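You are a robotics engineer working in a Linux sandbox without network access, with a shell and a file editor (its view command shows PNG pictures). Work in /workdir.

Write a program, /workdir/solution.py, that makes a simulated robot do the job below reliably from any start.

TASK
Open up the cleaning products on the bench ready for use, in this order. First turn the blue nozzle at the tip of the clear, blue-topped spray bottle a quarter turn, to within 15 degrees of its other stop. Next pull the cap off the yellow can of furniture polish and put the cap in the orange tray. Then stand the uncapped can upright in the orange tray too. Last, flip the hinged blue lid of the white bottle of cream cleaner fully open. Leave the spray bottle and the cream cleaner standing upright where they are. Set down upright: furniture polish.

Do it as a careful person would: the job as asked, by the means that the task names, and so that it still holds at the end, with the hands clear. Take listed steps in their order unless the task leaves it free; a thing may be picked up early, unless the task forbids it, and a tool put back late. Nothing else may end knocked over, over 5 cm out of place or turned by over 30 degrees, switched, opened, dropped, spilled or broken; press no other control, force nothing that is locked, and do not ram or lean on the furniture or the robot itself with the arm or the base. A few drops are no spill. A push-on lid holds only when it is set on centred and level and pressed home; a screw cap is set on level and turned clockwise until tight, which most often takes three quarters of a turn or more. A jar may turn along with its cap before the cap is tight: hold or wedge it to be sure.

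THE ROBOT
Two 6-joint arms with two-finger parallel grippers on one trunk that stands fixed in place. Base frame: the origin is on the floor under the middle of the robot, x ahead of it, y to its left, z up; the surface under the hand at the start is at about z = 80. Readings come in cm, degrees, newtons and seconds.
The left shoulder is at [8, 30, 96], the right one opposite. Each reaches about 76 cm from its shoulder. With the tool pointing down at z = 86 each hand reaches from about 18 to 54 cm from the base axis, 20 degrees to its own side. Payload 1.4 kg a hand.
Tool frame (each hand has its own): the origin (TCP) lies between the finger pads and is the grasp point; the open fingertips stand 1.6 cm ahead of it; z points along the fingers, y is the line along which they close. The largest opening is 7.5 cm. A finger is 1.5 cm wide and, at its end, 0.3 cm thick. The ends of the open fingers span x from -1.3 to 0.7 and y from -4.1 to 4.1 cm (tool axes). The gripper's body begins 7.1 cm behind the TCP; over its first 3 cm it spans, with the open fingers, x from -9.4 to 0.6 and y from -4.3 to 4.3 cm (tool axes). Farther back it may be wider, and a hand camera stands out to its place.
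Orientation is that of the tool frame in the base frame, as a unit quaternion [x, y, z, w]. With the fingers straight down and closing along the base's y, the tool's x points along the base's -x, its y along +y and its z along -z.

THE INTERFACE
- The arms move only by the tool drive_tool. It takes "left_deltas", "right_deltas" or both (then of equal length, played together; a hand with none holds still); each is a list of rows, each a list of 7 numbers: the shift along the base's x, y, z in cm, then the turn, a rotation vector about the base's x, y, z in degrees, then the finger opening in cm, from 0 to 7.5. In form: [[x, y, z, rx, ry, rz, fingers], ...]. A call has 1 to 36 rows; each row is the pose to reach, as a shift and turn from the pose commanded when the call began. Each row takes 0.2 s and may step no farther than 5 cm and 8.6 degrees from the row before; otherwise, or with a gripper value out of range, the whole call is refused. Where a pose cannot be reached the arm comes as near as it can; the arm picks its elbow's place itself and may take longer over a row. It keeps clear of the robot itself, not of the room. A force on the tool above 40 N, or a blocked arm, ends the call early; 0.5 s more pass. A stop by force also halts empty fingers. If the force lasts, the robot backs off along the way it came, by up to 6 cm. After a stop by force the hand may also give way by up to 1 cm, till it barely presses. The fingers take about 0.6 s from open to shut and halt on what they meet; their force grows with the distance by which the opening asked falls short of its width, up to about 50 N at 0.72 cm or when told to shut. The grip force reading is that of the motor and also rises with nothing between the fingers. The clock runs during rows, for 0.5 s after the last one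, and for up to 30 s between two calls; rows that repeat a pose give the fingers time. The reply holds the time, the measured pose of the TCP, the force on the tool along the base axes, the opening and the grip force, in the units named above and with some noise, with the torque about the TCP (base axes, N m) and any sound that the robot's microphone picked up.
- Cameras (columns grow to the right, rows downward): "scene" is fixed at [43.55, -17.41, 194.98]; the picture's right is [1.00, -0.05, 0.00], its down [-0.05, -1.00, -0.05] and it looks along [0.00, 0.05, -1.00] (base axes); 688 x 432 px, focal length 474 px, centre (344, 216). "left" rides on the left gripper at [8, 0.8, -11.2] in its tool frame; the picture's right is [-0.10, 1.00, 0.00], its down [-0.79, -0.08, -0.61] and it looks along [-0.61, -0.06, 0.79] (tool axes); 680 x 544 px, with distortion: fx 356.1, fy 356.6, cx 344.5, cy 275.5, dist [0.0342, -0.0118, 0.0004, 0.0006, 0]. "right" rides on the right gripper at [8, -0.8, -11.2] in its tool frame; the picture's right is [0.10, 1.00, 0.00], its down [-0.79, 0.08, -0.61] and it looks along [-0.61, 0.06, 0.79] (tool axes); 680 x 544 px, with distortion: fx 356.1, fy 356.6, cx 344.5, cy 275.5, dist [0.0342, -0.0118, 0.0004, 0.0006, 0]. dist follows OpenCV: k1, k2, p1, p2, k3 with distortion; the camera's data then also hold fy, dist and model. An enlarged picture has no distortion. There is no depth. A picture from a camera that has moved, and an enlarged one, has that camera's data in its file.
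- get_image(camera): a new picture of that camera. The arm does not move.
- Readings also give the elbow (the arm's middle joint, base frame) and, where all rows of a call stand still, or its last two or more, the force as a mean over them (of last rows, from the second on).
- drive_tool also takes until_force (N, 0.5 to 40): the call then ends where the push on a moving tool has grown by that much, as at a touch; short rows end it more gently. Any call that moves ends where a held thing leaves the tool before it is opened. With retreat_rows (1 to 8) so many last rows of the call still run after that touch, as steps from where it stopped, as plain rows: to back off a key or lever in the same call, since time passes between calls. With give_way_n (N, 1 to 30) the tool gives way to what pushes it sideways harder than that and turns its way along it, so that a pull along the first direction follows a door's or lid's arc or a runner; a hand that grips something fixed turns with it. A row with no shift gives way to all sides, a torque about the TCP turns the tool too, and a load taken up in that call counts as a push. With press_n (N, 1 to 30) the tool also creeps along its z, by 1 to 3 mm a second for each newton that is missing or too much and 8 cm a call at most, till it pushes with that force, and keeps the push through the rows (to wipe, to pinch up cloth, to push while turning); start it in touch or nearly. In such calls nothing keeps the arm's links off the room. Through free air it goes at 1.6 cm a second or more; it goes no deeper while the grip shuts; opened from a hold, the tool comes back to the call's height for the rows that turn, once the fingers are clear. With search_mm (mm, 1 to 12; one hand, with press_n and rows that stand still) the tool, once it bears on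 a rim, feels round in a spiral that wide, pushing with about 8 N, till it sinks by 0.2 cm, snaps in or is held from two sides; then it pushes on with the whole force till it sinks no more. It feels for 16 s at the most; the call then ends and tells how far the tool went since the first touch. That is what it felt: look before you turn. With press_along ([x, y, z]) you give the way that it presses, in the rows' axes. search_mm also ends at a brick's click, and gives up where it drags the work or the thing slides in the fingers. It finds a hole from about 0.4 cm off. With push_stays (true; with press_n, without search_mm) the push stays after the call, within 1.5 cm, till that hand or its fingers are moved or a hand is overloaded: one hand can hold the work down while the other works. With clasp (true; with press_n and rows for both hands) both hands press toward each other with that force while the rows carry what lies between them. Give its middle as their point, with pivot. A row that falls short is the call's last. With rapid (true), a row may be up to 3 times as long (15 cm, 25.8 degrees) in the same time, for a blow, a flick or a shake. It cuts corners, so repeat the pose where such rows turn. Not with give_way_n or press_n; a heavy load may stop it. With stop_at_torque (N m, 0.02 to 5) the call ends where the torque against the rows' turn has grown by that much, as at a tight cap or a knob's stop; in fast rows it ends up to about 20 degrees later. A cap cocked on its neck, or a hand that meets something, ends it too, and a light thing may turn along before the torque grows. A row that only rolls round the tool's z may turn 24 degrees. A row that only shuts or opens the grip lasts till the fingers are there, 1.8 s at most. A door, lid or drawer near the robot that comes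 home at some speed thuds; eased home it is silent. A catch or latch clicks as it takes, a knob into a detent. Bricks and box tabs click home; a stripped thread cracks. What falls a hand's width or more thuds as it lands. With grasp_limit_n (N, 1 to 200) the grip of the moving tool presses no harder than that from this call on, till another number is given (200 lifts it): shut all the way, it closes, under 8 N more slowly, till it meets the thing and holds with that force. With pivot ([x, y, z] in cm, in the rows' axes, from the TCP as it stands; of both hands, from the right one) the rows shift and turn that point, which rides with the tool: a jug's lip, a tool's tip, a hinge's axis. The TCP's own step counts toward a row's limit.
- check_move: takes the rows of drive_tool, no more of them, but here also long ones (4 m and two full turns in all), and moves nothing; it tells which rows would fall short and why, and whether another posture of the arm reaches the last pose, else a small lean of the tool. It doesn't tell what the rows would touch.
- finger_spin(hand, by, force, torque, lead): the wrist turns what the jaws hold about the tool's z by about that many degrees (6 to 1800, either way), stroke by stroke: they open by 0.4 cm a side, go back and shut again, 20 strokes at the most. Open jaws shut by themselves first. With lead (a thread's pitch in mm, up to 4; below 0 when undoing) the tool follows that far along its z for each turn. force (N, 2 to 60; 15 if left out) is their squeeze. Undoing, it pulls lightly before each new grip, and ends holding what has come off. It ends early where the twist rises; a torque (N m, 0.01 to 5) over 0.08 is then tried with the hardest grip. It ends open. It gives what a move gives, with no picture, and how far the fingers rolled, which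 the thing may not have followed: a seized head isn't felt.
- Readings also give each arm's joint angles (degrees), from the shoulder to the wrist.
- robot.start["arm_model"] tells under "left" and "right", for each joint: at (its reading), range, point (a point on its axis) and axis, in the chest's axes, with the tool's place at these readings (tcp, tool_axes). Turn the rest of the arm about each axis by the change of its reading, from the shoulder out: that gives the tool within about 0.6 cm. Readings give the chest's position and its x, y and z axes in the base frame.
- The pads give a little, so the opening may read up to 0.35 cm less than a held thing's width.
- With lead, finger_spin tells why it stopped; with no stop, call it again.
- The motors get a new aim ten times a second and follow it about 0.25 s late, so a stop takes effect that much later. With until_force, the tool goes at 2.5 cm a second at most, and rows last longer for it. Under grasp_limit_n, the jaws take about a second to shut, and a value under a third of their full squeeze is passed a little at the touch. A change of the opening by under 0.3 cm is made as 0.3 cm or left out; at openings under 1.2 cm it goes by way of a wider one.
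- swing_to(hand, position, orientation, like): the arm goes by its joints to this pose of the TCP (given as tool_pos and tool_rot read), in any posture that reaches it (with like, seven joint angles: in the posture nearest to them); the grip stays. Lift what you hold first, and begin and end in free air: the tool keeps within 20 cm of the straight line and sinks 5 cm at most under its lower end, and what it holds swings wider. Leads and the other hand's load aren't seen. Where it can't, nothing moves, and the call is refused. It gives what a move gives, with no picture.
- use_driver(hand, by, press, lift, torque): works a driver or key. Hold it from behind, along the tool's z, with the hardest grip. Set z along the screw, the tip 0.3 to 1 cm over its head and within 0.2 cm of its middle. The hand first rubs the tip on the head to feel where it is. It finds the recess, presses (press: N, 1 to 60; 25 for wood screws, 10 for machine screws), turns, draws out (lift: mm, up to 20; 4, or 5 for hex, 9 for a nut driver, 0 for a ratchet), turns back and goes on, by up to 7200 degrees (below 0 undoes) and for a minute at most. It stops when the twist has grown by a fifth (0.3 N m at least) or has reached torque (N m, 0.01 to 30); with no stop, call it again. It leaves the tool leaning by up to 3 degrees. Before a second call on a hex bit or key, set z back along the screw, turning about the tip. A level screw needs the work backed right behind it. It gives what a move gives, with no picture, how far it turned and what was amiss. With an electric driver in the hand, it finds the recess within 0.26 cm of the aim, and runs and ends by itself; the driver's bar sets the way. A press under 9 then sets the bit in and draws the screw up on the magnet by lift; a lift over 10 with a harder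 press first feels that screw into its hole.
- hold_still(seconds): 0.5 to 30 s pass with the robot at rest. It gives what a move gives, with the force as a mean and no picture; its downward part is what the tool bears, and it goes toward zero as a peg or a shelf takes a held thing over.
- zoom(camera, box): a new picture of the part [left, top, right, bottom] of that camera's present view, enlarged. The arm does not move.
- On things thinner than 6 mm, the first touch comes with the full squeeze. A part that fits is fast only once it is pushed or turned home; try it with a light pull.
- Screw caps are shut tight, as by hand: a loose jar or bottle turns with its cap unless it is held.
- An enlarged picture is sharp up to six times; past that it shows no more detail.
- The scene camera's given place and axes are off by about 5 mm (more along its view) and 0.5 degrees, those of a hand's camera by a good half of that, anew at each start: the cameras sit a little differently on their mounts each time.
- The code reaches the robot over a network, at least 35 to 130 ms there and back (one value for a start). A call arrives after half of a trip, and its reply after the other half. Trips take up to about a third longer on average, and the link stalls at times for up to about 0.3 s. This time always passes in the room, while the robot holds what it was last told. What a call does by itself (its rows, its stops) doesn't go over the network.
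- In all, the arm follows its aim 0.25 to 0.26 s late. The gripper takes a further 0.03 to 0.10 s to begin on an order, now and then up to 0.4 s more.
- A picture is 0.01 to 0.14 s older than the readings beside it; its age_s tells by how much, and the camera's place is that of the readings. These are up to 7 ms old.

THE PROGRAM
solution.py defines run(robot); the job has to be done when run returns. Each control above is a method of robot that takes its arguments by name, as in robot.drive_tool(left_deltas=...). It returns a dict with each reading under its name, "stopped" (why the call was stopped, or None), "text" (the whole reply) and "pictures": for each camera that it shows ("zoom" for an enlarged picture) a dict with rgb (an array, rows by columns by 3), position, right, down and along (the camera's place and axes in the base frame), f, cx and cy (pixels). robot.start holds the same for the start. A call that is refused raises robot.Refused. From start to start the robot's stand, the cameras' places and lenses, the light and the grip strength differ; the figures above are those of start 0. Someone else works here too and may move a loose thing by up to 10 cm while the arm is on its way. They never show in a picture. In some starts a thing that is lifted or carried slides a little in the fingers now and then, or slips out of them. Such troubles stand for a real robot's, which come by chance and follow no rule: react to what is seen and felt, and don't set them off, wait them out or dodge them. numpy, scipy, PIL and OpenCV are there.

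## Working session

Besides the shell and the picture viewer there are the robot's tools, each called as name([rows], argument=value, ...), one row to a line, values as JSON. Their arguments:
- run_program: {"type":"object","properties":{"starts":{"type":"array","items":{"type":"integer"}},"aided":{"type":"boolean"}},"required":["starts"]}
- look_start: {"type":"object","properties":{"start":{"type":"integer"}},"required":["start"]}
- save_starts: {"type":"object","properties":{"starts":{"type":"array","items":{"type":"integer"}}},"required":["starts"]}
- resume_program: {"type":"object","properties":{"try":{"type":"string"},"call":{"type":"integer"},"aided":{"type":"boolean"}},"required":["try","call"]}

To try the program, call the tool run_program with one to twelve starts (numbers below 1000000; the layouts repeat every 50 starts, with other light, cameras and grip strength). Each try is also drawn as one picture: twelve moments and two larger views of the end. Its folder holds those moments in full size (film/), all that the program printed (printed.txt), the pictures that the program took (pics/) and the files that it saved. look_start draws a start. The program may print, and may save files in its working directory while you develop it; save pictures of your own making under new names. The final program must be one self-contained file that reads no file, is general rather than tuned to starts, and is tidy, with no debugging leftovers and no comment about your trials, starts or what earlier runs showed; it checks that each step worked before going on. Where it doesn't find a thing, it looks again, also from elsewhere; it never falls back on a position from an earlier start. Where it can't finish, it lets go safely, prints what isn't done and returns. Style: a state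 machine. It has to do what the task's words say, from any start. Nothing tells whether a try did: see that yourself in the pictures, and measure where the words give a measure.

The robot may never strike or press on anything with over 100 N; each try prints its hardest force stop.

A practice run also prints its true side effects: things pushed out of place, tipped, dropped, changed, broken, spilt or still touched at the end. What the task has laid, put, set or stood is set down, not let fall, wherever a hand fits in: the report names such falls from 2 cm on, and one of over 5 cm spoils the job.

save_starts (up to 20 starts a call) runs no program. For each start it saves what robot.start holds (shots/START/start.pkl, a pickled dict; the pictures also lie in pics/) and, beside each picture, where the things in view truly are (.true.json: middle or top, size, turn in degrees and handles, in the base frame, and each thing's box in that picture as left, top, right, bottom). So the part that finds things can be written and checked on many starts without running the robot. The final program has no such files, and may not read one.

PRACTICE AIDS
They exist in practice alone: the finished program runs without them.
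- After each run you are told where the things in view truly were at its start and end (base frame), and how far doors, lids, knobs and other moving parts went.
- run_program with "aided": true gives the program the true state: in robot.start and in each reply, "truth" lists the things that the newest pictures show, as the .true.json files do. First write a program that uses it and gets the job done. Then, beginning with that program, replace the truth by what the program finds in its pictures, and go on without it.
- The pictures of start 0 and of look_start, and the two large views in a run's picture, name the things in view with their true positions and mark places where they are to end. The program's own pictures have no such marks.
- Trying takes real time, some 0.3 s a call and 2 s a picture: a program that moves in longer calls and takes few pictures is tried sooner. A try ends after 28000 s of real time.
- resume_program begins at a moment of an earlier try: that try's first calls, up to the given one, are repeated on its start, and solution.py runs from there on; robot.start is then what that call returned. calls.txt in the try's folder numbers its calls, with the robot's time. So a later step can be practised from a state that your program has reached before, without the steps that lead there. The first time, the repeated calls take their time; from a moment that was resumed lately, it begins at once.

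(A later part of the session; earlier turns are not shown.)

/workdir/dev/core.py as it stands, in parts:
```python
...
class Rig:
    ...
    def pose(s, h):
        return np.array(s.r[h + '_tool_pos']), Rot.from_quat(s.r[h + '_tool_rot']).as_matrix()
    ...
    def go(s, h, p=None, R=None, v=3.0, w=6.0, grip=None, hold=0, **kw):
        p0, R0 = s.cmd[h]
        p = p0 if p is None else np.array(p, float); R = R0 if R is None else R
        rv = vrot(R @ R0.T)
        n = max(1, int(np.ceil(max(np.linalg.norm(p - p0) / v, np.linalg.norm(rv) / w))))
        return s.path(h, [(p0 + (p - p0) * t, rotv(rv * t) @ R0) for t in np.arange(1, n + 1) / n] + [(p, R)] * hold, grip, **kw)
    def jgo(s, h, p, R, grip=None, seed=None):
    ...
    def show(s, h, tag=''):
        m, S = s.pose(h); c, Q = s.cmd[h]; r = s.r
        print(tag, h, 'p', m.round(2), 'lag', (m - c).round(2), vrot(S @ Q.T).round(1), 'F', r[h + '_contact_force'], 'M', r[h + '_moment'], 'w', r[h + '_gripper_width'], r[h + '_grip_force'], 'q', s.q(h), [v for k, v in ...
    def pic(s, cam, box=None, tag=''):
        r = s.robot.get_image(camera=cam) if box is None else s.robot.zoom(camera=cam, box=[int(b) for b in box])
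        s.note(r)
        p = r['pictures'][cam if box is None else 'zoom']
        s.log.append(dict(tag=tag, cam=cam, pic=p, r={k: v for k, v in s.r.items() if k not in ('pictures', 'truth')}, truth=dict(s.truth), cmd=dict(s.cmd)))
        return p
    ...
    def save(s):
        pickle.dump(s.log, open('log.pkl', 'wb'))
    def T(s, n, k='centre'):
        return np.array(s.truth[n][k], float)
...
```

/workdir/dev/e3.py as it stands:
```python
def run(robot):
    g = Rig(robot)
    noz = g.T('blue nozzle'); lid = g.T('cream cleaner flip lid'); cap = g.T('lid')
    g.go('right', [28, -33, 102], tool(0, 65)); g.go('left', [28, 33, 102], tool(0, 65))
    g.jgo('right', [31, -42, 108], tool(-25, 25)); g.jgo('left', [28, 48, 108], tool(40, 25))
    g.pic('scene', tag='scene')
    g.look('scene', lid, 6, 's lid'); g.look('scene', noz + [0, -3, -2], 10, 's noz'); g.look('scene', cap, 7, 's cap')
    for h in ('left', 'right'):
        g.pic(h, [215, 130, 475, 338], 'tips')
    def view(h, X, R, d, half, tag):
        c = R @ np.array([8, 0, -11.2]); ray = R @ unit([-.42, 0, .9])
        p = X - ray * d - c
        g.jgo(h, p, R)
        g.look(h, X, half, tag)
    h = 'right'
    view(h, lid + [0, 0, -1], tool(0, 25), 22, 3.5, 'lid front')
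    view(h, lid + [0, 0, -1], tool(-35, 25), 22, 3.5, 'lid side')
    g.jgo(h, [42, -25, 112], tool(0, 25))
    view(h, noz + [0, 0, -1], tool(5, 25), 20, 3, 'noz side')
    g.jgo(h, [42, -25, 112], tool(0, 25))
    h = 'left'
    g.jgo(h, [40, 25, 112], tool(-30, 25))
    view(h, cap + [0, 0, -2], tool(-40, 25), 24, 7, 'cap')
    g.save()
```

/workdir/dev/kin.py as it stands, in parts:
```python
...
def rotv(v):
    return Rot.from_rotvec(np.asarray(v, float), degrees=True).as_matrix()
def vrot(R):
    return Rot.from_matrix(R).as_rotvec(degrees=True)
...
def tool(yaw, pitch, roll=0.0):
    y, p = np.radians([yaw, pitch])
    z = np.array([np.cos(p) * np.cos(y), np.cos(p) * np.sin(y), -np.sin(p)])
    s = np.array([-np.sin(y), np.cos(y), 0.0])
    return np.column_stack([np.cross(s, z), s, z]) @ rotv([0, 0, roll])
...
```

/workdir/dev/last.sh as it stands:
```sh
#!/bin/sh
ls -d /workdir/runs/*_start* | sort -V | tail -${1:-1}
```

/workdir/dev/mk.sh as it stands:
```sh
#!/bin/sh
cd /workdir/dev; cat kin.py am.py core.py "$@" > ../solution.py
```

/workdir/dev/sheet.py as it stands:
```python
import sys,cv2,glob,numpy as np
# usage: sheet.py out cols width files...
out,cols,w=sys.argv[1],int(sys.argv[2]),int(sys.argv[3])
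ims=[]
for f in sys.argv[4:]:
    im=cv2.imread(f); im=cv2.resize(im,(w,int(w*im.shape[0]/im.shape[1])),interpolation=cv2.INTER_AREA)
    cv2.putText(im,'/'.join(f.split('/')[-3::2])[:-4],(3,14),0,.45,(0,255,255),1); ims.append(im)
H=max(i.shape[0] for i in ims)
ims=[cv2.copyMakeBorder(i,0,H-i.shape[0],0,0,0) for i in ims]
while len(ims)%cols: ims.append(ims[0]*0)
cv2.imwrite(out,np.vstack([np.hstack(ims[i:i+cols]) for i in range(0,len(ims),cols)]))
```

```bash
cd /workdir/dev; cat > vis.py <<'E'
import cv2
from scipy.optimize import least_squares

class View:
    def __init__(s, pic, shift=None):
        s.rgb = pic['rgb']
        s.axes = np.array([pic['right'], pic['down'], pic['along']], float)
        s.origin = np.array(pic['position'], float) + (0 if shift is None else shift @ s.axes)
        s.f = np.array([pic['f'], pic.get('fy', pic['f'])]); s.c = np.array([pic['cx'], pic['cy']])
    def px(s, X):
        d = (np.asarray(X) - s.origin) @ s.axes.T
        return s.c + s.f * d[..., :2] / d[..., 2:]
    def ray(s, uv):
        uv = (np.asarray(uv, float) - s.c) / s.f
        return np.concatenate([uv, np.ones(uv.shape[:-1] + (1,))], -1) @ s.axes
    def depth(s, X):
        return (np.asarray(X) - s.origin) @ s.axes[2]
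    def at_height(s, uv, z):
        r = s.ray(uv)
        return s.origin + r * (z - s.origin[2]) / r[..., 2:]

def tint(rgb, colour):
    r, g, b = cv2.GaussianBlur(rgb.astype(np.float32), (0, 0), 1.0).transpose(2, 0, 1)
    if colour == 'blue':
        s = b - (r + g) / 2; return s, s > .25 * b + 4
    if colour == 'yellow':
        s = np.minimum(r, 1.3 * g) - b; return s, (s > .42 * r + 6) & (g > .58 * r) & (g < 1.05 * r)
    if colour == 'orange':
        s = r - (g + b) / 2; return s, (s > .42 * r + 6) & (g < .56 * r)

def blobs(mask, least):
    n, lab, st, cen = cv2.connectedComponentsWithStats(mask.astype(np.uint8), connectivity=4)
    return [lab == k for k in 1 + np.argsort(-st[1:, 4]) if st[k, 4] >= least]

def outline(score, blob):
    c = max(cv2.findContours(blob.astype(np.uint8), cv2.RETR_EXTERNAL, cv2.CHAIN_APPROX_NONE)[0], key=len)[:, 0].astype(np.float32)
    t = np.roll(c, -4, 0) - np.roll(c, 4, 0)
    n = np.c_[-t[:, 1], t[:, 0]] / np.maximum(np.linalg.norm(t, axis=1), 1e-3)[:, None]
    k = np.arange(-4, 5.1, .5, dtype=np.float32)
    P = (c[:, None] + n[:, None] * k[:, None]).astype(np.float32)
    v = cv2.remap(score, P[..., 0], P[..., 1], cv2.INTER_LINEAR, borderMode=cv2.BORDER_REPLICATE)
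    inner, outer = v[:, :3].mean(1), v[:, -3:].mean(1)
    share = np.clip((v - outer[:, None]) / np.maximum(inner - outer, 1)[:, None], 0, 1).mean(1)
    return c + n * (k[0] - .25 + share * (len(k) * .5))[:, None] + .5

def ring(r, z, n=48):
    a = np.arange(n) * 2 * np.pi / n
    return np.c_[r * np.cos(a), r * np.sin(a), np.full(n, z)]
def box(xs, ys, zs):
    return np.array([[x, y, z] for x in xs for y in ys for z in zs], float)
DIRS = ring(1, 0, 72)[:, :2]
E
cat > dims.py <<'E'
exec(open('kin.py').read()); exec(open('vis.py').read())
import pickle
np.set_printoptions(precision=3,suppress=True,linewidth=200)
def creamcap(r0,r1,h,hs,l,w,z0,z1,e):
    return np.vstack([ring(r0,-h),ring(r0,-hs),ring(r1,-hs),ring(r1,-e),ring(r1-.3*e,-.3*e),ring(r1-e,0),box([-l],[-w,w],[-z0,-z1])])
def polish(r0,r1,h,e,d):
    return np.vstack([ring(r0,-h),ring(r1,-e-d),ring(r1-.3*e,-.3*e-d),ring(r1-e,-d),ring((r1-e)/2,-d/4),ring(0.01,0)])
def nozzle(a0,a1,L,c,p):
    def sq(a,y): 
        R=ring(c,0,16); return np.c_[R[:,0]+np.sign(R[:,0].round(5))*(a-c),np.full(16,y),R[:,1]+np.sign(R[:,1].round(5))*(a-c)]
    return np.vstack([sq(a0,-L/2),sq(a1,L/2-.06),sq(a1-.06,L/2),box([-p,p],[L/2-.15],[-.35,.35]),box([-.35,.35],[L/2-.15],[-p,p])])
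obs={'cream':[],'cap':[],'noz':[]}
for s in (0,1,2,9):
    L=pickle.load(open(f'../runs/007_start{s}/log.pkl','rb'))
    for e in L:
        v=View(e['pic']); t=e['tag']
        if v.f[0]<620 or t in('tips','s noz'): continue
        k,col,X={'lid':('cream','blue',np.array(e['truth']['cream cleaner flip lid']['centre'])+[0,0,.5]),'cap':('cap','yellow',np.array(e['truth']['lid']['centre'])+[0,0,2.6]),'noz':('noz','blue',np.array(e['truth']['blue nozzle']['centre']))}[t.replace('s ','').split()[0]]
        if t=='s cap': continue
        sc,m=tint(v.rgb,col)
        if k=='cream': m=cv2.morphologyEx(m.astype(np.uint8),cv2.MORPH_CLOSE,np.ones((7,7)))
        B=blobs(m,1500); u=v.px(X-[0,0,1.2 if k!='cap' else 3])
        b=min(B,key=lambda b:np.linalg.norm(np.argwhere(b).mean(0)[::-1]-u))
        o=outline(sc,b); obs[k].append((s,t,v,(o@DIRS.T).max(0),X))
for k,fn,x0,fix in (('cream',creamcap,[1.93,1.9,2.4,1.0,2.45,.65,.85,.6,.15],1),('cap',polish,[2.85,2.8,5.2,.3,.1],0),('noz',nozzle,[.78,.68,1.8,.35,.72],2)):
    O=obs[k]; n=len(x0)
    def res(x):
        M=fn(*x[:n]); r=[[(x[fix]-x0[fix])*1e3],(x[:n]-x0)*3]
        for i,(s,t,v,h,X) in enumerate(O):
            y=x[n+6*i:n+6*i+6]
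            r.append((v.px(M@rotv(y[3:]).T+X+y[:3])@DIRS.T).max(0)-h); r.append(y[3:]*.2)
        return np.concatenate(r)
    f=least_squares(res,np.r_[x0,np.zeros(6*len(O))],loss='soft_l1',max_nfev=40)
    print(k,f.x[:n],np.median(abs(f.fun)))
    for i,(s,t,v,h,X) in enumerate(O):
        y=f.x[n+6*i:n+6*i+6]; print('  ',s,t,y.round(2),'range ratio %.3f'%(v.depth(X+y[:3])/v.depth(X)))
E
python3 dims.py; cd ..; python3 dev/sheet.py pics/s.png 4 500 $(for s in 0 1 2 9; do ls runs/007_start$s/pics/*zoom.png | sed -n '2p;4p'; done)
```

```text
cream [ 1.964  1.9    2.307  0.885  2.347  0.636  0.548  0.493 -0.053] 0.4902299252032698
   0 s lid [-0.31 -0.16 -0.   -0.54  0.48 -0.05] range ratio 1.000
   0 lid front [ 1.01  0.44 -0.74  3.15  0.78  0.01] range ratio 1.039
   0 lid side [ 1.25 -0.35 -1.01  1.61 -0.37  0.07] range ratio 1.046
   1 s lid [ 0.68 -0.43  0.9   0.1   0.05  0.06] range ratio 0.993
   1 lid front [ 0.99  0.33  1.85 -2.06 -0.5   0.  ] range ratio 1.061
   1 lid side [ 0.9  -0.35  1.52  0.12 -0.14 -0.05] range ratio 1.058
   2 s lid [ 0.17  0.74 -0.4  -0.53  0.37  0.05] range ratio 1.004
   2 lid front [ 0.77  0.04 -1.76  1.04  0.6   0.07] range ratio 1.017
   2 lid side [ 0.67 -0.38 -1.28 -0.95  1.39 -0.11] range ratio 1.022
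   9 s lid [ 0.44 -0.68 -0.33  0.3  -0.23 -0.03] range ratio 1.003
   9 lid front [ 1.61 -0.37  2.57 -0.32 -2.48 -0.01] range ratio 1.097
   9 lid side [-0.71  0.27  1.48  6.54 -3.63  0.1 ] range ratio 0.981
cap [2.85  2.809 5.668 0.493 0.325] 0.2245781802594209
   0 cap [ 1.56 -0.6  -0.73 -0.    1.49 -0.09] range ratio 1.055
   1 cap [-0.05 -1.03  1.62 -0.73 -3.54 -2.35] range ratio 1.042
   2 cap [ 0.59 -0.2   0.12 -0.27 -0.6  -0.09] range ratio 1.024
   9 cap [ 1.3   0.04 -1.38  4.06 -0.94  1.48] range ratio 1.024
noz [-0.834  0.837  1.802  0.103  0.626] 6.709828213878922
   0 noz side [ 4.06  0.4  -0.73  0.17 -0.06  0.2 ] range ratio 1.190
   1 noz side [-4.92  0.05 -1.76 -0.09 -0.1  -0.21] range ratio 0.745
   2 noz side [ 4.06 -0.13 -1.36  0.03  0.01  0.09] range ratio 1.180
   9 noz side [-5.58 -0.2  -0.53 -0.12 -0.07 -0.28] range ratio 0.721
```

View /workdir/pics/s.png

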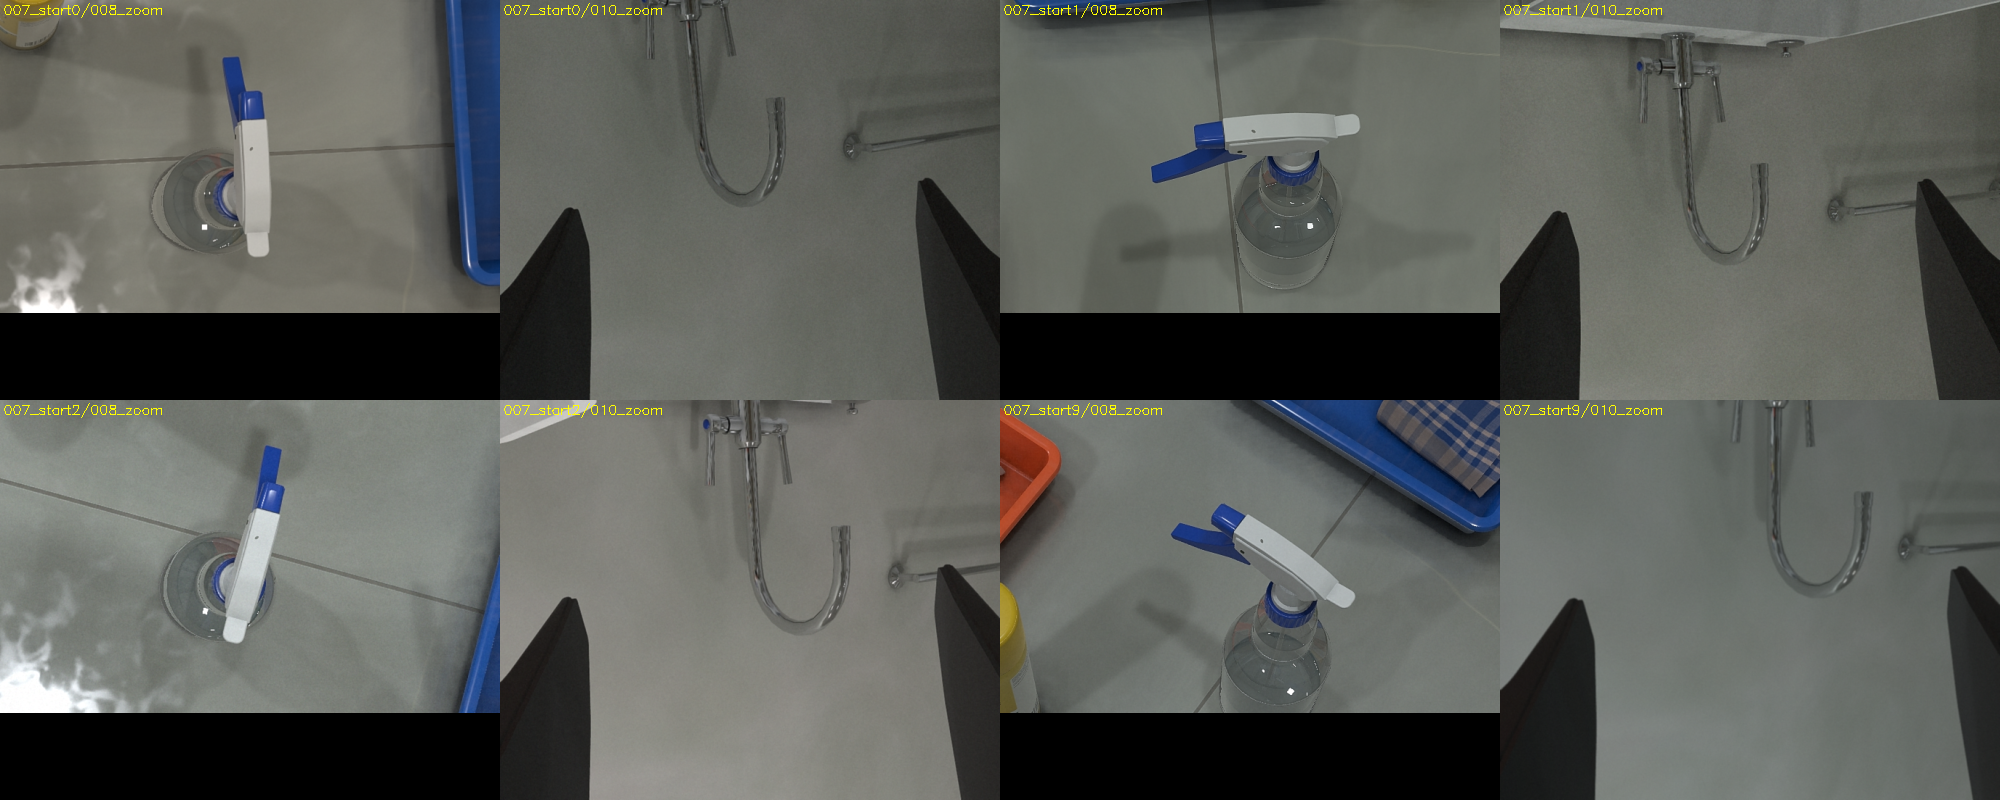

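```bash
cd /workdir; python3 dev/sheet.py pics/s.png 4 400 $(for s in 0 1 2 9; do ls runs/007_start$s/pics/*zoom.png | sed -n '6,9p'; done)
```

```text
(no output)
```

View /workdir/pics/s.png

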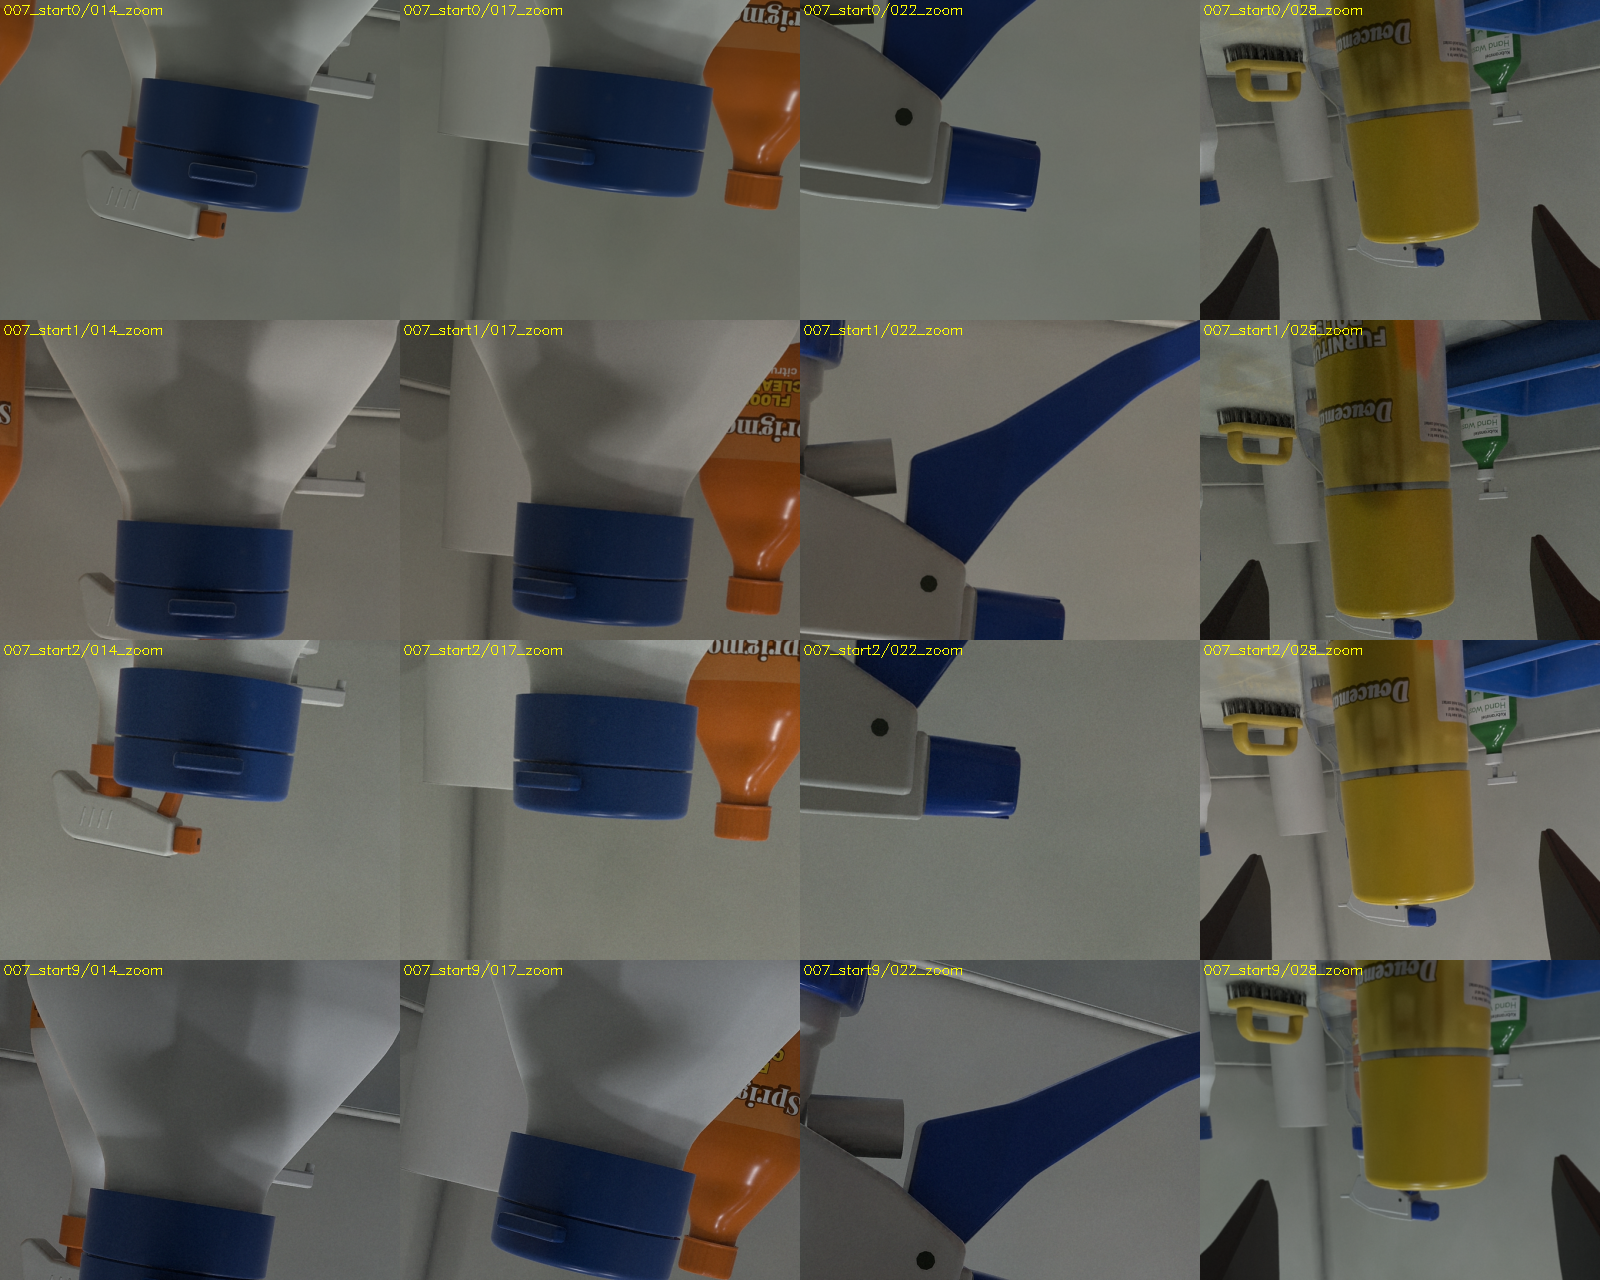

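```bash
cd /workdir/dev; cat > loc.py <<'E'
def rounded_square(a, c, x):
    r = ring(c, 0, 16)
    return np.c_[np.full(16, x), r[:, :2] + np.sign(r[:, :2].round(5)) * (a - c)]
FLIP = np.vstack([ring(1.95, -1.9), ring(1.95, -.5), ring(1.9, .38), ring(1.86, .47), ring(1.78, .5), box([2.42], [-.66, .66], [-.35, -.1])])
CAP = np.vstack([ring(2.85, -2.6), ring(2.8, 2.1), ring(2.68, 2.38), ring(2.35, 2.5), ring(1.2, 2.6)])
NOZ = np.vstack([rounded_square(.77, .35, -.9), rounded_square(.68, .32, .82), rounded_square(.61, .28, .9), box([.78], [-.72, .72], [-.35, .35]), box([.78], [-.35, .35], [-.72, .72])])
KINDS = dict(flip=(FLIP, 'blue'), cap=(CAP, 'yellow'), noz=(NOZ, 'blue'))
def fit_hull(v, pts, M, X, R, stiff=(.3, .3, .3)):
    h = (pts @ DIRS.T).max(0)
    def res(y):
        return np.r_[(v.px(M @ (R @ rotv(y[3:])).T + y[:3]) @ DIRS.T).max(0) - h, y[3:] * stiff]
    f = least_squares(res, np.r_[X, 0, 0, 0], max_nfev=15)
    f = least_squares(res, f.x, loss='soft_l1', max_nfev=30)
    return f.x[:3], R @ rotv(f.x[3:]), np.abs(f.fun[:-3]).mean() * v.depth(f.x[:3]) / v.f[0], f.x[3:]
def zoombox(lo, hi, shape, margin=1.5):
    H, W = shape[:2]; c = (lo + hi) / 2
    h = min(H / 2, max(H / 12, (hi - lo)[1] / 2 * margin, (hi - lo)[0] / 2 * margin * H / W))
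    half = np.array([h * W / H, h]); c = np.clip(c, half, np.array([W, H]) - half)
    return [*(c - half), *(c + half)]
def calib(g, h):
    v = View(g.pic(h, [215, 130, 475, 338], 'tips'))
    p, R = g.pose(h)
    im = cv2.GaussianBlur(v.rgb.max(2).astype(np.float32), (0, 0), 1)
    tips = np.array([[.55, -3.92, 1.55], [.55, 3.92, 1.55]]) @ R.T + p
    seen = []
    for u in v.px(tips).astype(int):
        x0, y0 = max(u[0] - 70, 0), u[1] - 70
        sub = im[y0:y0 + 170, x0:x0 + 140]
        b = blobs(sub < (np.median(sub[:20]) + np.percentile(sub, 8)) / 2, 100)[0]
        ys, xs = np.nonzero(b); t = ys.min()
        k = ys <= t + 6
        seen.append([xs[k].mean() + x0 + .5, ys[k].mean() + y0 + .5])
    f = least_squares(lambda s: (v.px(tips - s @ v.axes) - seen).ravel(), np.zeros(3))
    print('calib', h, f.x.round(2), f.fun.round(1))
    g.shift[h] = f.x
def locate(g, h, kind, X, R=np.eye(3), stiff=(.3, .3, .3), tag=''):
    M, col = KINDS[kind]
    v = View(g.pic(h, tag=tag), g.shift[h])
    U = v.px(M @ R.T + X); area = cv2.contourArea(cv2.convexHull(U.astype(np.float32)))
    best = None
    sc, m = tint(v.rgb, col)
    if kind == 'cap': m = cv2.erode(m.astype(np.uint8), np.ones((2, 2)))
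    for b in blobs(m, area * .3):
        P = np.argwhere(b)[:, ::-1]
        a = cv2.contourArea(cv2.convexHull(P)) + 1
        cost = (np.linalg.norm(P.mean(0) - U.mean(0)) / 45) ** 2 + (np.log(a / area) / .3) ** 2 + ((1 - len(P) / a) / .1) ** 2
        if best is None or cost < best[0]: best = cost, P
    if best is None or best[0] > 9:
        print('not found', kind, best and best[0]); return None
    P = best[1]
    X0 = v.origin + v.ray(P.mean(0)) * v.depth(X)
    z = View(g.pic(h, zoombox(P.min(0), P.max(0) + 1, v.rgb.shape), tag + ' ' + kind), g.shift[h])
    sc, m = tint(z.rgb, col)
    if kind == 'flip': m = cv2.morphologyEx(m.astype(np.uint8), cv2.MORPH_CLOSE, np.ones((9, 9)))
    u = z.px(X0)
    b = min(blobs(m, area * .3 * (z.f[0] / v.f[0]) ** 2), key=lambda b: np.linalg.norm(np.argwhere(b).mean(0)[::-1] - u))
    Y, S, e, rv = fit_hull(z, outline(sc, b), M, X0, R, stiff)
    g.log[-1].update(kind=kind, Y=Y, S=S, shift=g.shift[h])
    print('  locate', tag, kind, Y.round(2), 'd', (Y - X).round(2), 'rot', rv.round(1), 'err %.3f' % e)
    return Y, S
def park(g):
    g.shift = {}
    g.go('right', [28, -33, 102], tool(0, 65)); g.go('left', [28, 33, 102], tool(0, 65))
    g.jgo('right', [31, -42, 108], tool(-25, 25)); g.jgo('left', [28, 48, 108], tool(40, 25))
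    calib(g, 'left'); calib(g, 'right')
def fine(g, h, p, R, tol=.08, n=5):
    for i in range(n):
        m, S = g.pose(h); c, Q = g.cmd[h]
        if np.linalg.norm(p - m) < tol: break
        g.go(h, c + .7 * (p - m), rotv(.5 * vrot(R @ S.T)) @ Q)
    print('  fine', i, (g.pose(h)[0] - p).round(2))
def tr(g, cam='scene'):
    t = g.truth
    return {n: (t[n]['centre'], t[n].get('now', t[n].get('tilt')), t[n].get('yaw')) for n in t}
E
cat > e4.py <<'E'
def run(robot):
    g = Rig(robot); park(g)
    lid = g.T('cream cleaner flip lid'); h = 'right'
    F = rotv([0, 0, 180])
    R = tool(0, 0, -90)
    g.jgo(h, lid + [-14, 0, 2], tool(0, 10, 0))
    g.go(h, lid + [-10, 0, 0], R, grip=4); g.show(h)
    X, S = locate(g, h, 'flip', lid, F)
    g.go(h, X + [-6, 0, 1.0], R); g.show(h)
    X, S = locate(g, h, 'flip', X, F)
    p = X + [-2.0 - 1.6, 0, -.35 - .5 + 2]
    g.go(h, p - [1, 0, 0], R); fine(g, h, p - [1, 0, 0], R)
    X, S = locate(g, h, 'flip', X, F) or (X, S)
    p = X + [-2.0 - 1.6, 0, -.35 - .5 + 2]
    g.go(h, g.cmd[h][0] + p - g.pose(h)[0], v=.3); fine(g, h, p, R); g.show(h)
    for i in range(12):
        g.go(h, g.cmd[h][0] + [0, 0, .25], v=.1, hold=2); g.show(h)
        g.pic(h, [230, 150, 450, 326]); t = tr(g); print('    ', t['cream cleaner flip lid'], t['cream cleaner'])
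    g.go(h, g.cmd[h][0] + [-4, 0, 0], v=.3)
    g.save()
E
./mk.sh vis.py loc.py e4.py
```

```text
(no output)
```

run_program(starts=[0], aided=true)

```text
start 0: the program crashed; ended at 24 s after 25 calls; force stops 0; side effects: cream cleaner is still touched; picture: runs/008_start0/film.png
truly, at the start (base frame, cm): blue nozzle middle [60.0, -9.6, 106.4], turned to 0.0 degrees (shut 0.0, open 90.0); furniture polish can middle [47.0, 1.0, 89.7], turned -90.0 degrees; tray top [53.0, 20.0, 80.4], turned 0.0 degrees; cream cleaner flip lid middle [57.0, -39.0, 101.0], turned to -0.0 degrees (shut 0.0, open 150.0); plastic tray middle [53.0, 20.0, 82.6], turned 0.0 degrees; cream cleaner middle [57.0, -39.0, 90.3], turned -90.0 degrees; checked cloth middle [58.4, 21.0, 80.7], its own corners [[64.6, 27.7, 80.9], [64.2, 28.0, 81.0], [64.4, 26.2, 81.3], [63.9, 26.1, 81.3]], 26% lying open; blue-topped spray bottle middle [60.0, -15.0, 90.7], turned -90.0 degrees; spray head middle [60.0, -14.8, 94.1], turned -90.0 degrees; lid middle [47.0, 1.0, 99.0], turned -90.0 degrees; blue trigger middle [60.0, -9.5, 102.8], turned to -0.0 degrees (shut 0.0, open 30.0); top drawer middle [64.0, 37.0, 68.6], slid to 0.0 (shut 0.0, open 47.5); second drawer middle [64.0, 37.0, 56.4], slid to 0.0 (shut 0.0, open 47.5); sponge middle [84.0, -31.0, 81.6]
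truly, at the end (base frame, cm): blue nozzle middle [60.0, -9.6, 106.4], turned to 0.0 degrees (shut 0.0, open 90.0); furniture polish can middle [47.0, 1.0, 89.7], turned -90.0 degrees; tray top [53.0, 20.0, 80.4], turned 0.0 degrees; cream cleaner flip lid middle [57.0, -39.0, 101.0], turned to -0.0 degrees (shut 0.0, open 150.0); cream cleaner middle [57.0, -39.0, 90.3], turned -90.0 degrees; spray head middle [60.0, -14.8, 94.1], turned -90.0 degrees; blue-topped spray bottle middle [60.0, -15.0, 90.7], turned -90.0 degrees; blue trigger middle [60.0, -9.5, 102.8], turned to -0.0 degrees (shut 0.0, open 30.0); sponge middle [84.0, -31.0, 81.6]; nail brush middle [85.0, -44.0, 81.7], turned -20.0 degrees; lid middle [47.0, 1.0, 99.0], turned -90.0 degrees; scrubbing brush middle [85.7, -61.9, 84.2], turned -10.0 degrees; kitchen cleaner trigger middle [96.7, -38.6, 102.5], turned to -0.0 degrees (shut 0.0, open 20.0)
truly, parts that move: blue nozzle turns from 0 (shut) to 90 (open) degrees: 0 at the start, 0 to 0 on the way, 0 at the end; cream cleaner flip lid turns from 0 (shut) to 150 (open) degrees: -0 at the start, -0 to -0 on the way, -0 at the end; blue trigger turns from 0 (shut) to 30 (open) degrees: -0 at the start, -0 to -0 on the way, -0 at the end; top drawer slides from 0 (shut) to 475 (open) mm: 0 at the start, 0 to 0 on the way, 0 at the end; second drawer slides from 0 (shut) to 475 (open) mm: 0 at the start, 0 to 0 on the way, 0 at the end; kitchen cleaner trigger turns from 0 (shut) to 20 (open) degrees: -0 at the start, -0 to -0 on the way, -0 at the end
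calib left [-0.01 -0.04 -0.39] [-0.  -0.3  0.   0.3]
calib right [ 0.09 -0.27 -0.35] [ 0.  -0.4 -0.   0.4]
 right p [ 47.09 -39.1  101.29] lag [ 0.09 -0.1   0.29] [ 0.2 -0.2 -0.3] F [-0.7, -1.0, 4.3] M [0.04, 0.12, 0.04] w 4.0 0.1 q [-10.6   3.7 156.9 -70.8  79.7 -89.8] []
  locate  flip [ 57.91 -38.92  99.47] d [ 0.91  0.08 -1.53] rot [-2.3 -2.5  2.6] err 0.007
 right p [ 51.66 -38.83 100.51] lag [-0.25  0.09  0.04] [0.2 0.1 0.1] F [-5.0, -0.1, 2.4] M [0.05, 0.01, 0.02] w 4.0 0.0 q [ -8.7  13.5 147.1 -70.5  81.2 -89.9] []
  locate  flip [ 58.   -39.12  99.61] d [ 0.09 -0.2   0.14] rot [-2.2 -2.6 -0.7] err 0.007
  fine 4 [ 0.07 -0.01 -0.33]
  locate  flip [ 58.1  -39.26  99.72] d [ 0.11 -0.14  0.1 ] rot [-3.1 -2.2  2.2] err 0.020
  fine 1 [-0.06  0.01 -0.05]
 right p [ 54.44 -39.25 100.82] lag [-0.2  -0.   -0.04] [-0.1  0.3  0.2] F [-2.9, 0.7, 2.8] M [0.03, 0.12, 0.03] w 4.0 0.1 q [ -8.7  17.1 140.1 -66.8  81.3 -90.1] []
 right p [ 54.44 -39.25 100.85] lag [-0.2  -0.   -0.26] [-0.1  0.2  0.1] F [-1.8, 0.5, -0.7] M [-0.02, -0.06, 0.04] w 4.0 0.1 q [ -8.7  17.  140.1 -66.8  81.3 -90.1] []
Traceback (most recent call last):
  File "solution.py", line 262, in run
    g.pic(h, [230, 150, 450, 326]); t = tr(g); print('    ', t['cream cleaner flip lid'], t['cream cleaner'])
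                                        ~~^^^
  File "solution.py", line 244, in tr
    return {n: (t[n]['centre'], t[n].get('now', t[n].get('tilt')), t[n].get('yaw')) for n in t}
                ~~~~^^^^^^^^^^
KeyError: 'centre'
```

```bash
cd /workdir; R=$(dev/last.sh); head -20 $R/printed.txt; python3 dev/sheet.py pics/s.png 5 400 $(ls $R/pics/*zoom.png | tail -15)
```

```text
calib left [-0.01 -0.04 -0.39] [-0.  -0.3  0.   0.3]
calib right [ 0.09 -0.27 -0.35] [ 0.  -0.4 -0.   0.4]
 right p [ 47.09 -39.1  101.29] lag [ 0.09 -0.1   0.29] [ 0.2 -0.2 -0.3] F [-0.7, -1.0, 4.3] M [0.04, 0.12, 0.04] w 4.0 0.1 q [-10.6   3.7 156.9 -70.8  79.7 -89.8] []
  locate  flip [ 57.91 -38.92  99.47] d [ 0.91  0.08 -1.53] rot [-2.3 -2.5  2.6] err 0.007
 right p [ 51.66 -38.83 100.51] lag [-0.25  0.09  0.04] [0.2 0.1 0.1] F [-5.0, -0.1, 2.4] M [0.05, 0.01, 0.02] w 4.0 0.0 q [ -8.7  13.5 147.1 -70.5  81.2 -89.9] []
  locate  flip [ 58.   -39.12  99.61] d [ 0.09 -0.2   0.14] rot [-2.2 -2.6 -0.7] err 0.007
  fine 4 [ 0.07 -0.01 -0.33]
  locate  flip [ 58.1  -39.26  99.72] d [ 0.11 -0.14  0.1 ] rot [-3.1 -2.2  2.2] err 0.020
  fine 1 [-0.06  0.01 -0.05]
 right p [ 54.44 -39.25 100.82] lag [-0.2  -0.   -0.04] [-0.1  0.3  0.2] F [-2.9, 0.7, 2.8] M [0.03, 0.12, 0.03] w 4.0 0.1 q [ -8.7  17.1 140.1 -66.8  81.3 -90.1] []
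 right p [ 54.44 -39.25 100.85] lag [-0.2  -0.   -0.26] [-0.1  0.2  0.1] F [-1.8, 0.5, -0.7] M [-0.02, -0.06, 0.04] w 4.0 0.1 q [ -8.7  17.  140.1 -66.8  81.3 -90.1] []
Traceback (most recent call last):
  File "solution.py", line 262, in run
    g.pic(h, [230, 150, 450, 326]); t = tr(g); print('    ', t['cream cleaner flip lid'], t['cream cleaner'])
                                        ~~^^^
  File "solution.py", line 244, in tr
```

View /workdir/pics/s.png

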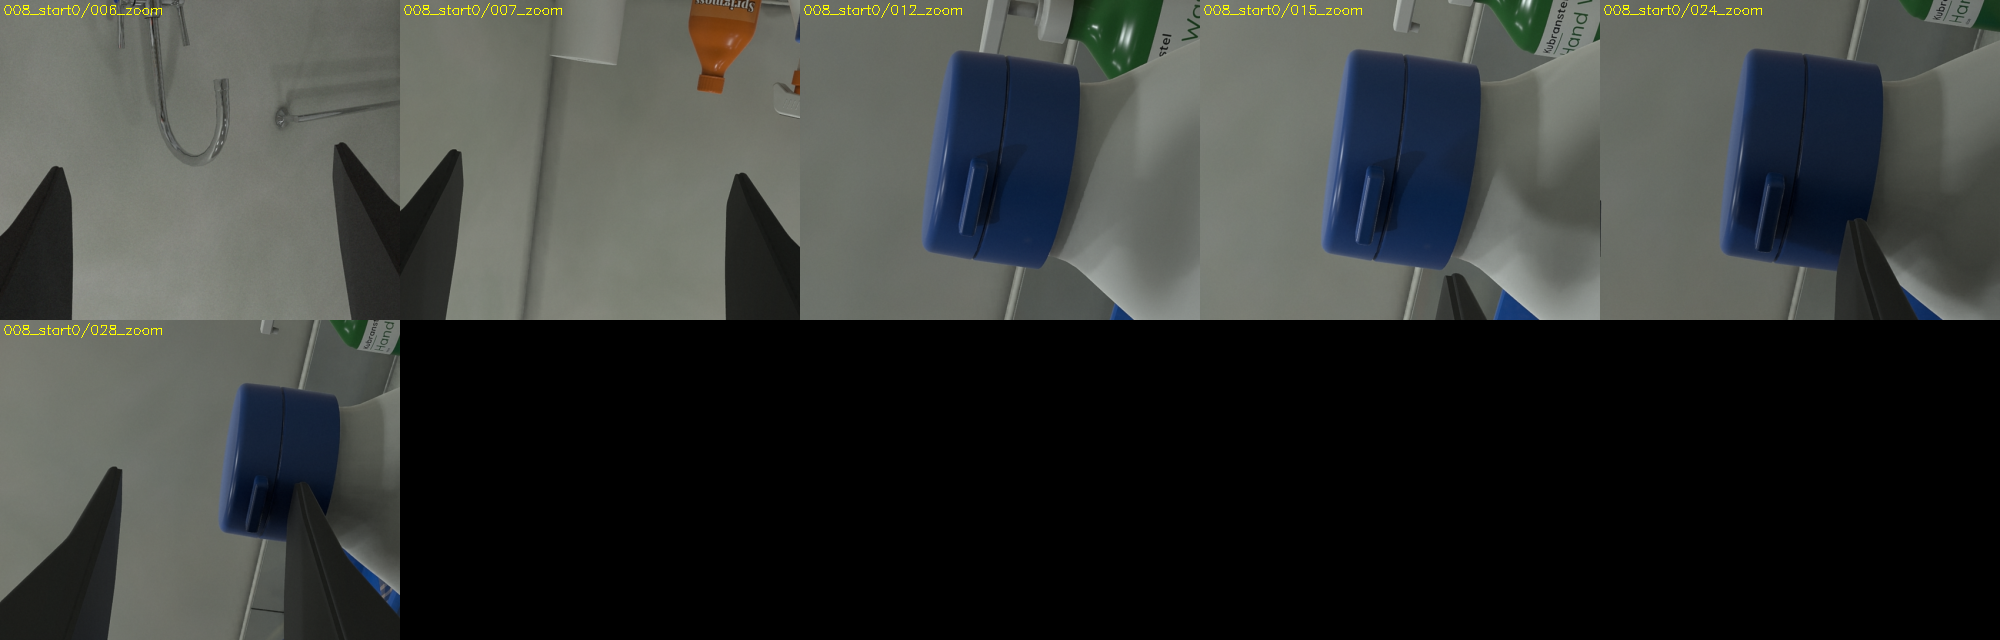

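```bash
cd /workdir/dev; sed -i "s/return {n: (t\[n\]\['centre'\]/return {n: (t[n].get('centre')/" loc.py
cat >> core.py <<'E'
_out = open('out.txt', 'w')
def print(*a):
    _out.write(' '.join(str(x) for x in a) + '\n'); _out.flush()
E
sed -i 's/-2.0 - 1.6/-2.05 - 1.6/' e4.py; ./mk.sh vis.py loc.py e4.py
```

```text
(no output)
```

run_program(starts=[0], aided=true)

```text
start 0: the program ran to its end; ended at 46 s after 49 calls; force stops 0; side effects: cream cleaner lid is still touched; picture: runs/009_start0/film.png
truly, at the start (base frame, cm): blue nozzle middle [60.0, -9.6, 106.4], turned to 0.0 degrees (shut 0.0, open 90.0); furniture polish can middle [47.0, 1.0, 89.7], turned -90.0 degrees; tray top [53.0, 20.0, 80.4], turned 0.0 degrees; cream cleaner flip lid middle [57.0, -39.0, 101.0], turned to -0.0 degrees (shut 0.0, open 150.0); plastic tray middle [53.0, 20.0, 82.6], turned 0.0 degrees; cream cleaner middle [57.0, -39.0, 90.3], turned -90.0 degrees; checked cloth middle [58.4, 21.0, 80.7], its own corners [[64.6, 27.7, 80.9], [64.2, 28.0, 81.0], [64.4, 26.2, 81.3], [63.9, 26.1, 81.3]], 26% lying open; blue-topped spray bottle middle [60.0, -15.0, 90.7], turned -90.0 degrees; spray head middle [60.0, -14.8, 94.1], turned -90.0 degrees; lid middle [47.0, 1.0, 99.0], turned -90.0 degrees; blue trigger middle [60.0, -9.5, 102.8], turned to -0.0 degrees (shut 0.0, open 30.0); top drawer middle [64.0, 37.0, 68.6], slid to 0.0 (shut 0.0, open 47.5); second drawer middle [64.0, 37.0, 56.4], slid to 0.0 (shut 0.0, open 47.5); sponge middle [84.0, -31.0, 81.6]
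truly, at the end (base frame, cm): blue nozzle middle [60.0, -9.6, 106.4], turned to 0.0 degrees (shut 0.0, open 90.0); furniture polish can middle [47.0, 1.0, 89.7], turned -90.0 degrees; tray top [53.0, 20.0, 80.4], turned 0.0 degrees; cream cleaner flip lid middle [53.2, -38.8, 101.0], turned to 0.2 degrees (shut 0.0, open 150.0); cream cleaner middle [55.1, -38.9, 90.4], turned -90.0 degrees; spray head middle [60.0, -14.8, 94.1], turned -90.0 degrees; blue-topped spray bottle middle [60.0, -15.0, 90.7], turned -90.0 degrees; blue trigger middle [60.0, -9.5, 102.8], turned to -0.0 degrees (shut 0.0, open 30.0); lid middle [47.0, 1.0, 99.0], turned -90.0 degrees; sponge middle [84.0, -31.0, 81.6]; nail brush middle [85.0, -44.0, 81.7], turned -20.0 degrees
truly, parts that move: blue nozzle turns from 0 (shut) to 90 (open) degrees: 0 at the start, 0 to 0 on the way, 0 at the end; cream cleaner flip lid turns from 0 (shut) to 150 (open) degrees: -0 at the start, -0 to 0.2 on the way, 0.2 at the end; blue trigger turns from 0 (shut) to 30 (open) degrees: -0 at the start, -0 to -0 on the way, -0 at the end; top drawer slides from 0 (shut) to 475 (open) mm: 0 at the start, 0 to 0 on the way, 0 at the end; second drawer slides from 0 (shut) to 475 (open) mm: 0 at the start, 0 to 0 on the way, 0 at the end; kitchen cleaner trigger turns from 0 (shut) to 20 (open) degrees: -0 at the start, -0 to -0 on the way, -0 at the end
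```

```bash
cd /workdir; R=$(dev/last.sh); tail -25 $R/out.txt | sed 's/ q \[.*\] \[/ [/'; python3 dev/sheet.py pics/s.png 6 300 $(ls $R/pics/*zoom.png | tail -12)
```

```text
 right p [ 54.55 -39.26 100.91] lag [ 0.02 -0.02  0.63] [-0.3 -1.  -0.1] F [-0.9, 0.2, 0.7] M [-0.04, 0.03, 0.02] w 4.0 0.1 []
 right p [ 54.54 -39.27 100.87] lag [ 0.01 -0.03  0.34] [-0.3 -0.8 -0.1] F [-0.1, -0.2, -0.7] M [-0.02, -0.11, 0.04] w 4.0 0.0 []
     ([57.1, -39.0, 101.0], -0.0, None) ([57.1, -39.0, 90.3], 0, -90.0)
 right p [ 54.51 -39.25 100.73] lag [-0.02 -0.01 -0.05] [-0.2 -0.2 -0.1] F [0.6, 0.7, -2.3] M [-0.02, -0.09, 0.02] w 4.0 0.1 []
     ([57.1, -39.0, 101.0], -0.0, None) ([57.1, -39.0, 90.3], 0, -90.0)
 right p [ 54.47 -39.28 100.74] lag [-0.06 -0.04 -0.29] [-0.2  0.1 -0.2] F [0.2, 0.3, -2.7] M [-0.05, -0.12, 0.01] w 4.0 0.0 []
     ([57.0, -39.0, 101.0], -0.0, None) ([57.0, -39.0, 90.3], 0, -90.0)
 right p [ 54.44 -39.25 100.72] lag [-0.09 -0.01 -0.56] [-0.1  0.5 -0.2] F [-0.7, -0.4, -2.6] M [-0.03, -0.09, -0.03] w 4.0 0.1 []
     ([57.0, -39.0, 101.0], -0.0, None) ([57.0, -39.0, 90.3], 0, -90.0)
 right p [ 54.4  -39.28 100.86] lag [-0.13 -0.04 -0.67] [-0.2  0.6 -0.2] F [-0.7, -0.4, -1.9] M [-0.03, -0.05, 0.0] w 4.0 0.0 []
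     ([57.0, -39.0, 101.0], -0.0, None) ([57.0, -39.0, 90.3], 0, -90.0)
 right p [ 54.38 -39.25 101.15] lag [-0.15 -0.01 -0.63] [-0.1  0.5 -0.2] F [0.8, -0.3, -3.1] M [-0.03, -0.07, 0.0] w 4.0 0.0 []
     ([57.0, -39.0, 101.0], -0.0, None) ([57.0, -39.0, 90.3], 0, -90.0)
 right p [ 54.44 -39.25 101.36] lag [-0.09 -0.01 -0.67] [-0.2  0.6 -0.2] F [0.9, -0.4, -2.6] M [-0.03, -0.04, -0.01] w 4.0 0.1 []
     ([57.0, -39.0, 101.0], -0.0, None) ([57.0, -39.0, 90.3], 0, -90.0)
 right p [ 54.38 -39.26 101.5 ] lag [-0.15 -0.02 -0.78] [-0.1  0.7 -0.2] F [-0.3, -0.4, -1.2] M [-0.01, -0.05, -0.02] w 4.0 0.3 []
     ([57.0, -39.0, 101.0], 0.0, None) ([57.0, -39.0, 90.3], 0, -90.0)
 right p [ 54.32 -39.3  101.54] lag [-0.21 -0.06 -0.99] [-0.   1.3 -0.2] F [0.5, 0.9, -4.1] M [-0.07, -0.09, 0.0] w 4.01 0.7 []
     ([57.0, -39.0, 101.0], 0.1, None) ([57.0, -39.0, 90.3], 0, -90.0)
 right p [ 54.38 -39.22 101.56] lag [-0.15  0.02 -1.22] [-0.   1.7 -0.2] F [-0.7, 0.0, -3.2] M [-0.06, -0.12, 0.02] w 4.01 0.4 []
     ([57.0, -39.0, 101.0], 0.1, None) ([57.0, -39.0, 90.3], 0, -90.0)
 right p [ 54.37 -39.22 101.59] lag [-0.16  0.02 -1.44] [ 0.2  2.2 -0.2] F [-0.6, 0.2, -3.4] M [-0.03, -0.12, 0.0] w 4.01 0.8 []
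     ([57.0, -39.0, 101.0], 0.1, None) ([57.0, -39.0, 90.3], 0, -90.0)
 right p [ 54.33 -39.3  101.61] lag [-0.2  -0.06 -1.67] [ 0.2  2.3 -0.2] F [1.5, -0.4, -4.6] M [-0.09, -0.11, 0.02] w 4.01 0.6 []
     ([57.0, -39.0, 101.0], 0.2, None) ([57.0, -39.0, 90.3], 0, -90.0)
```

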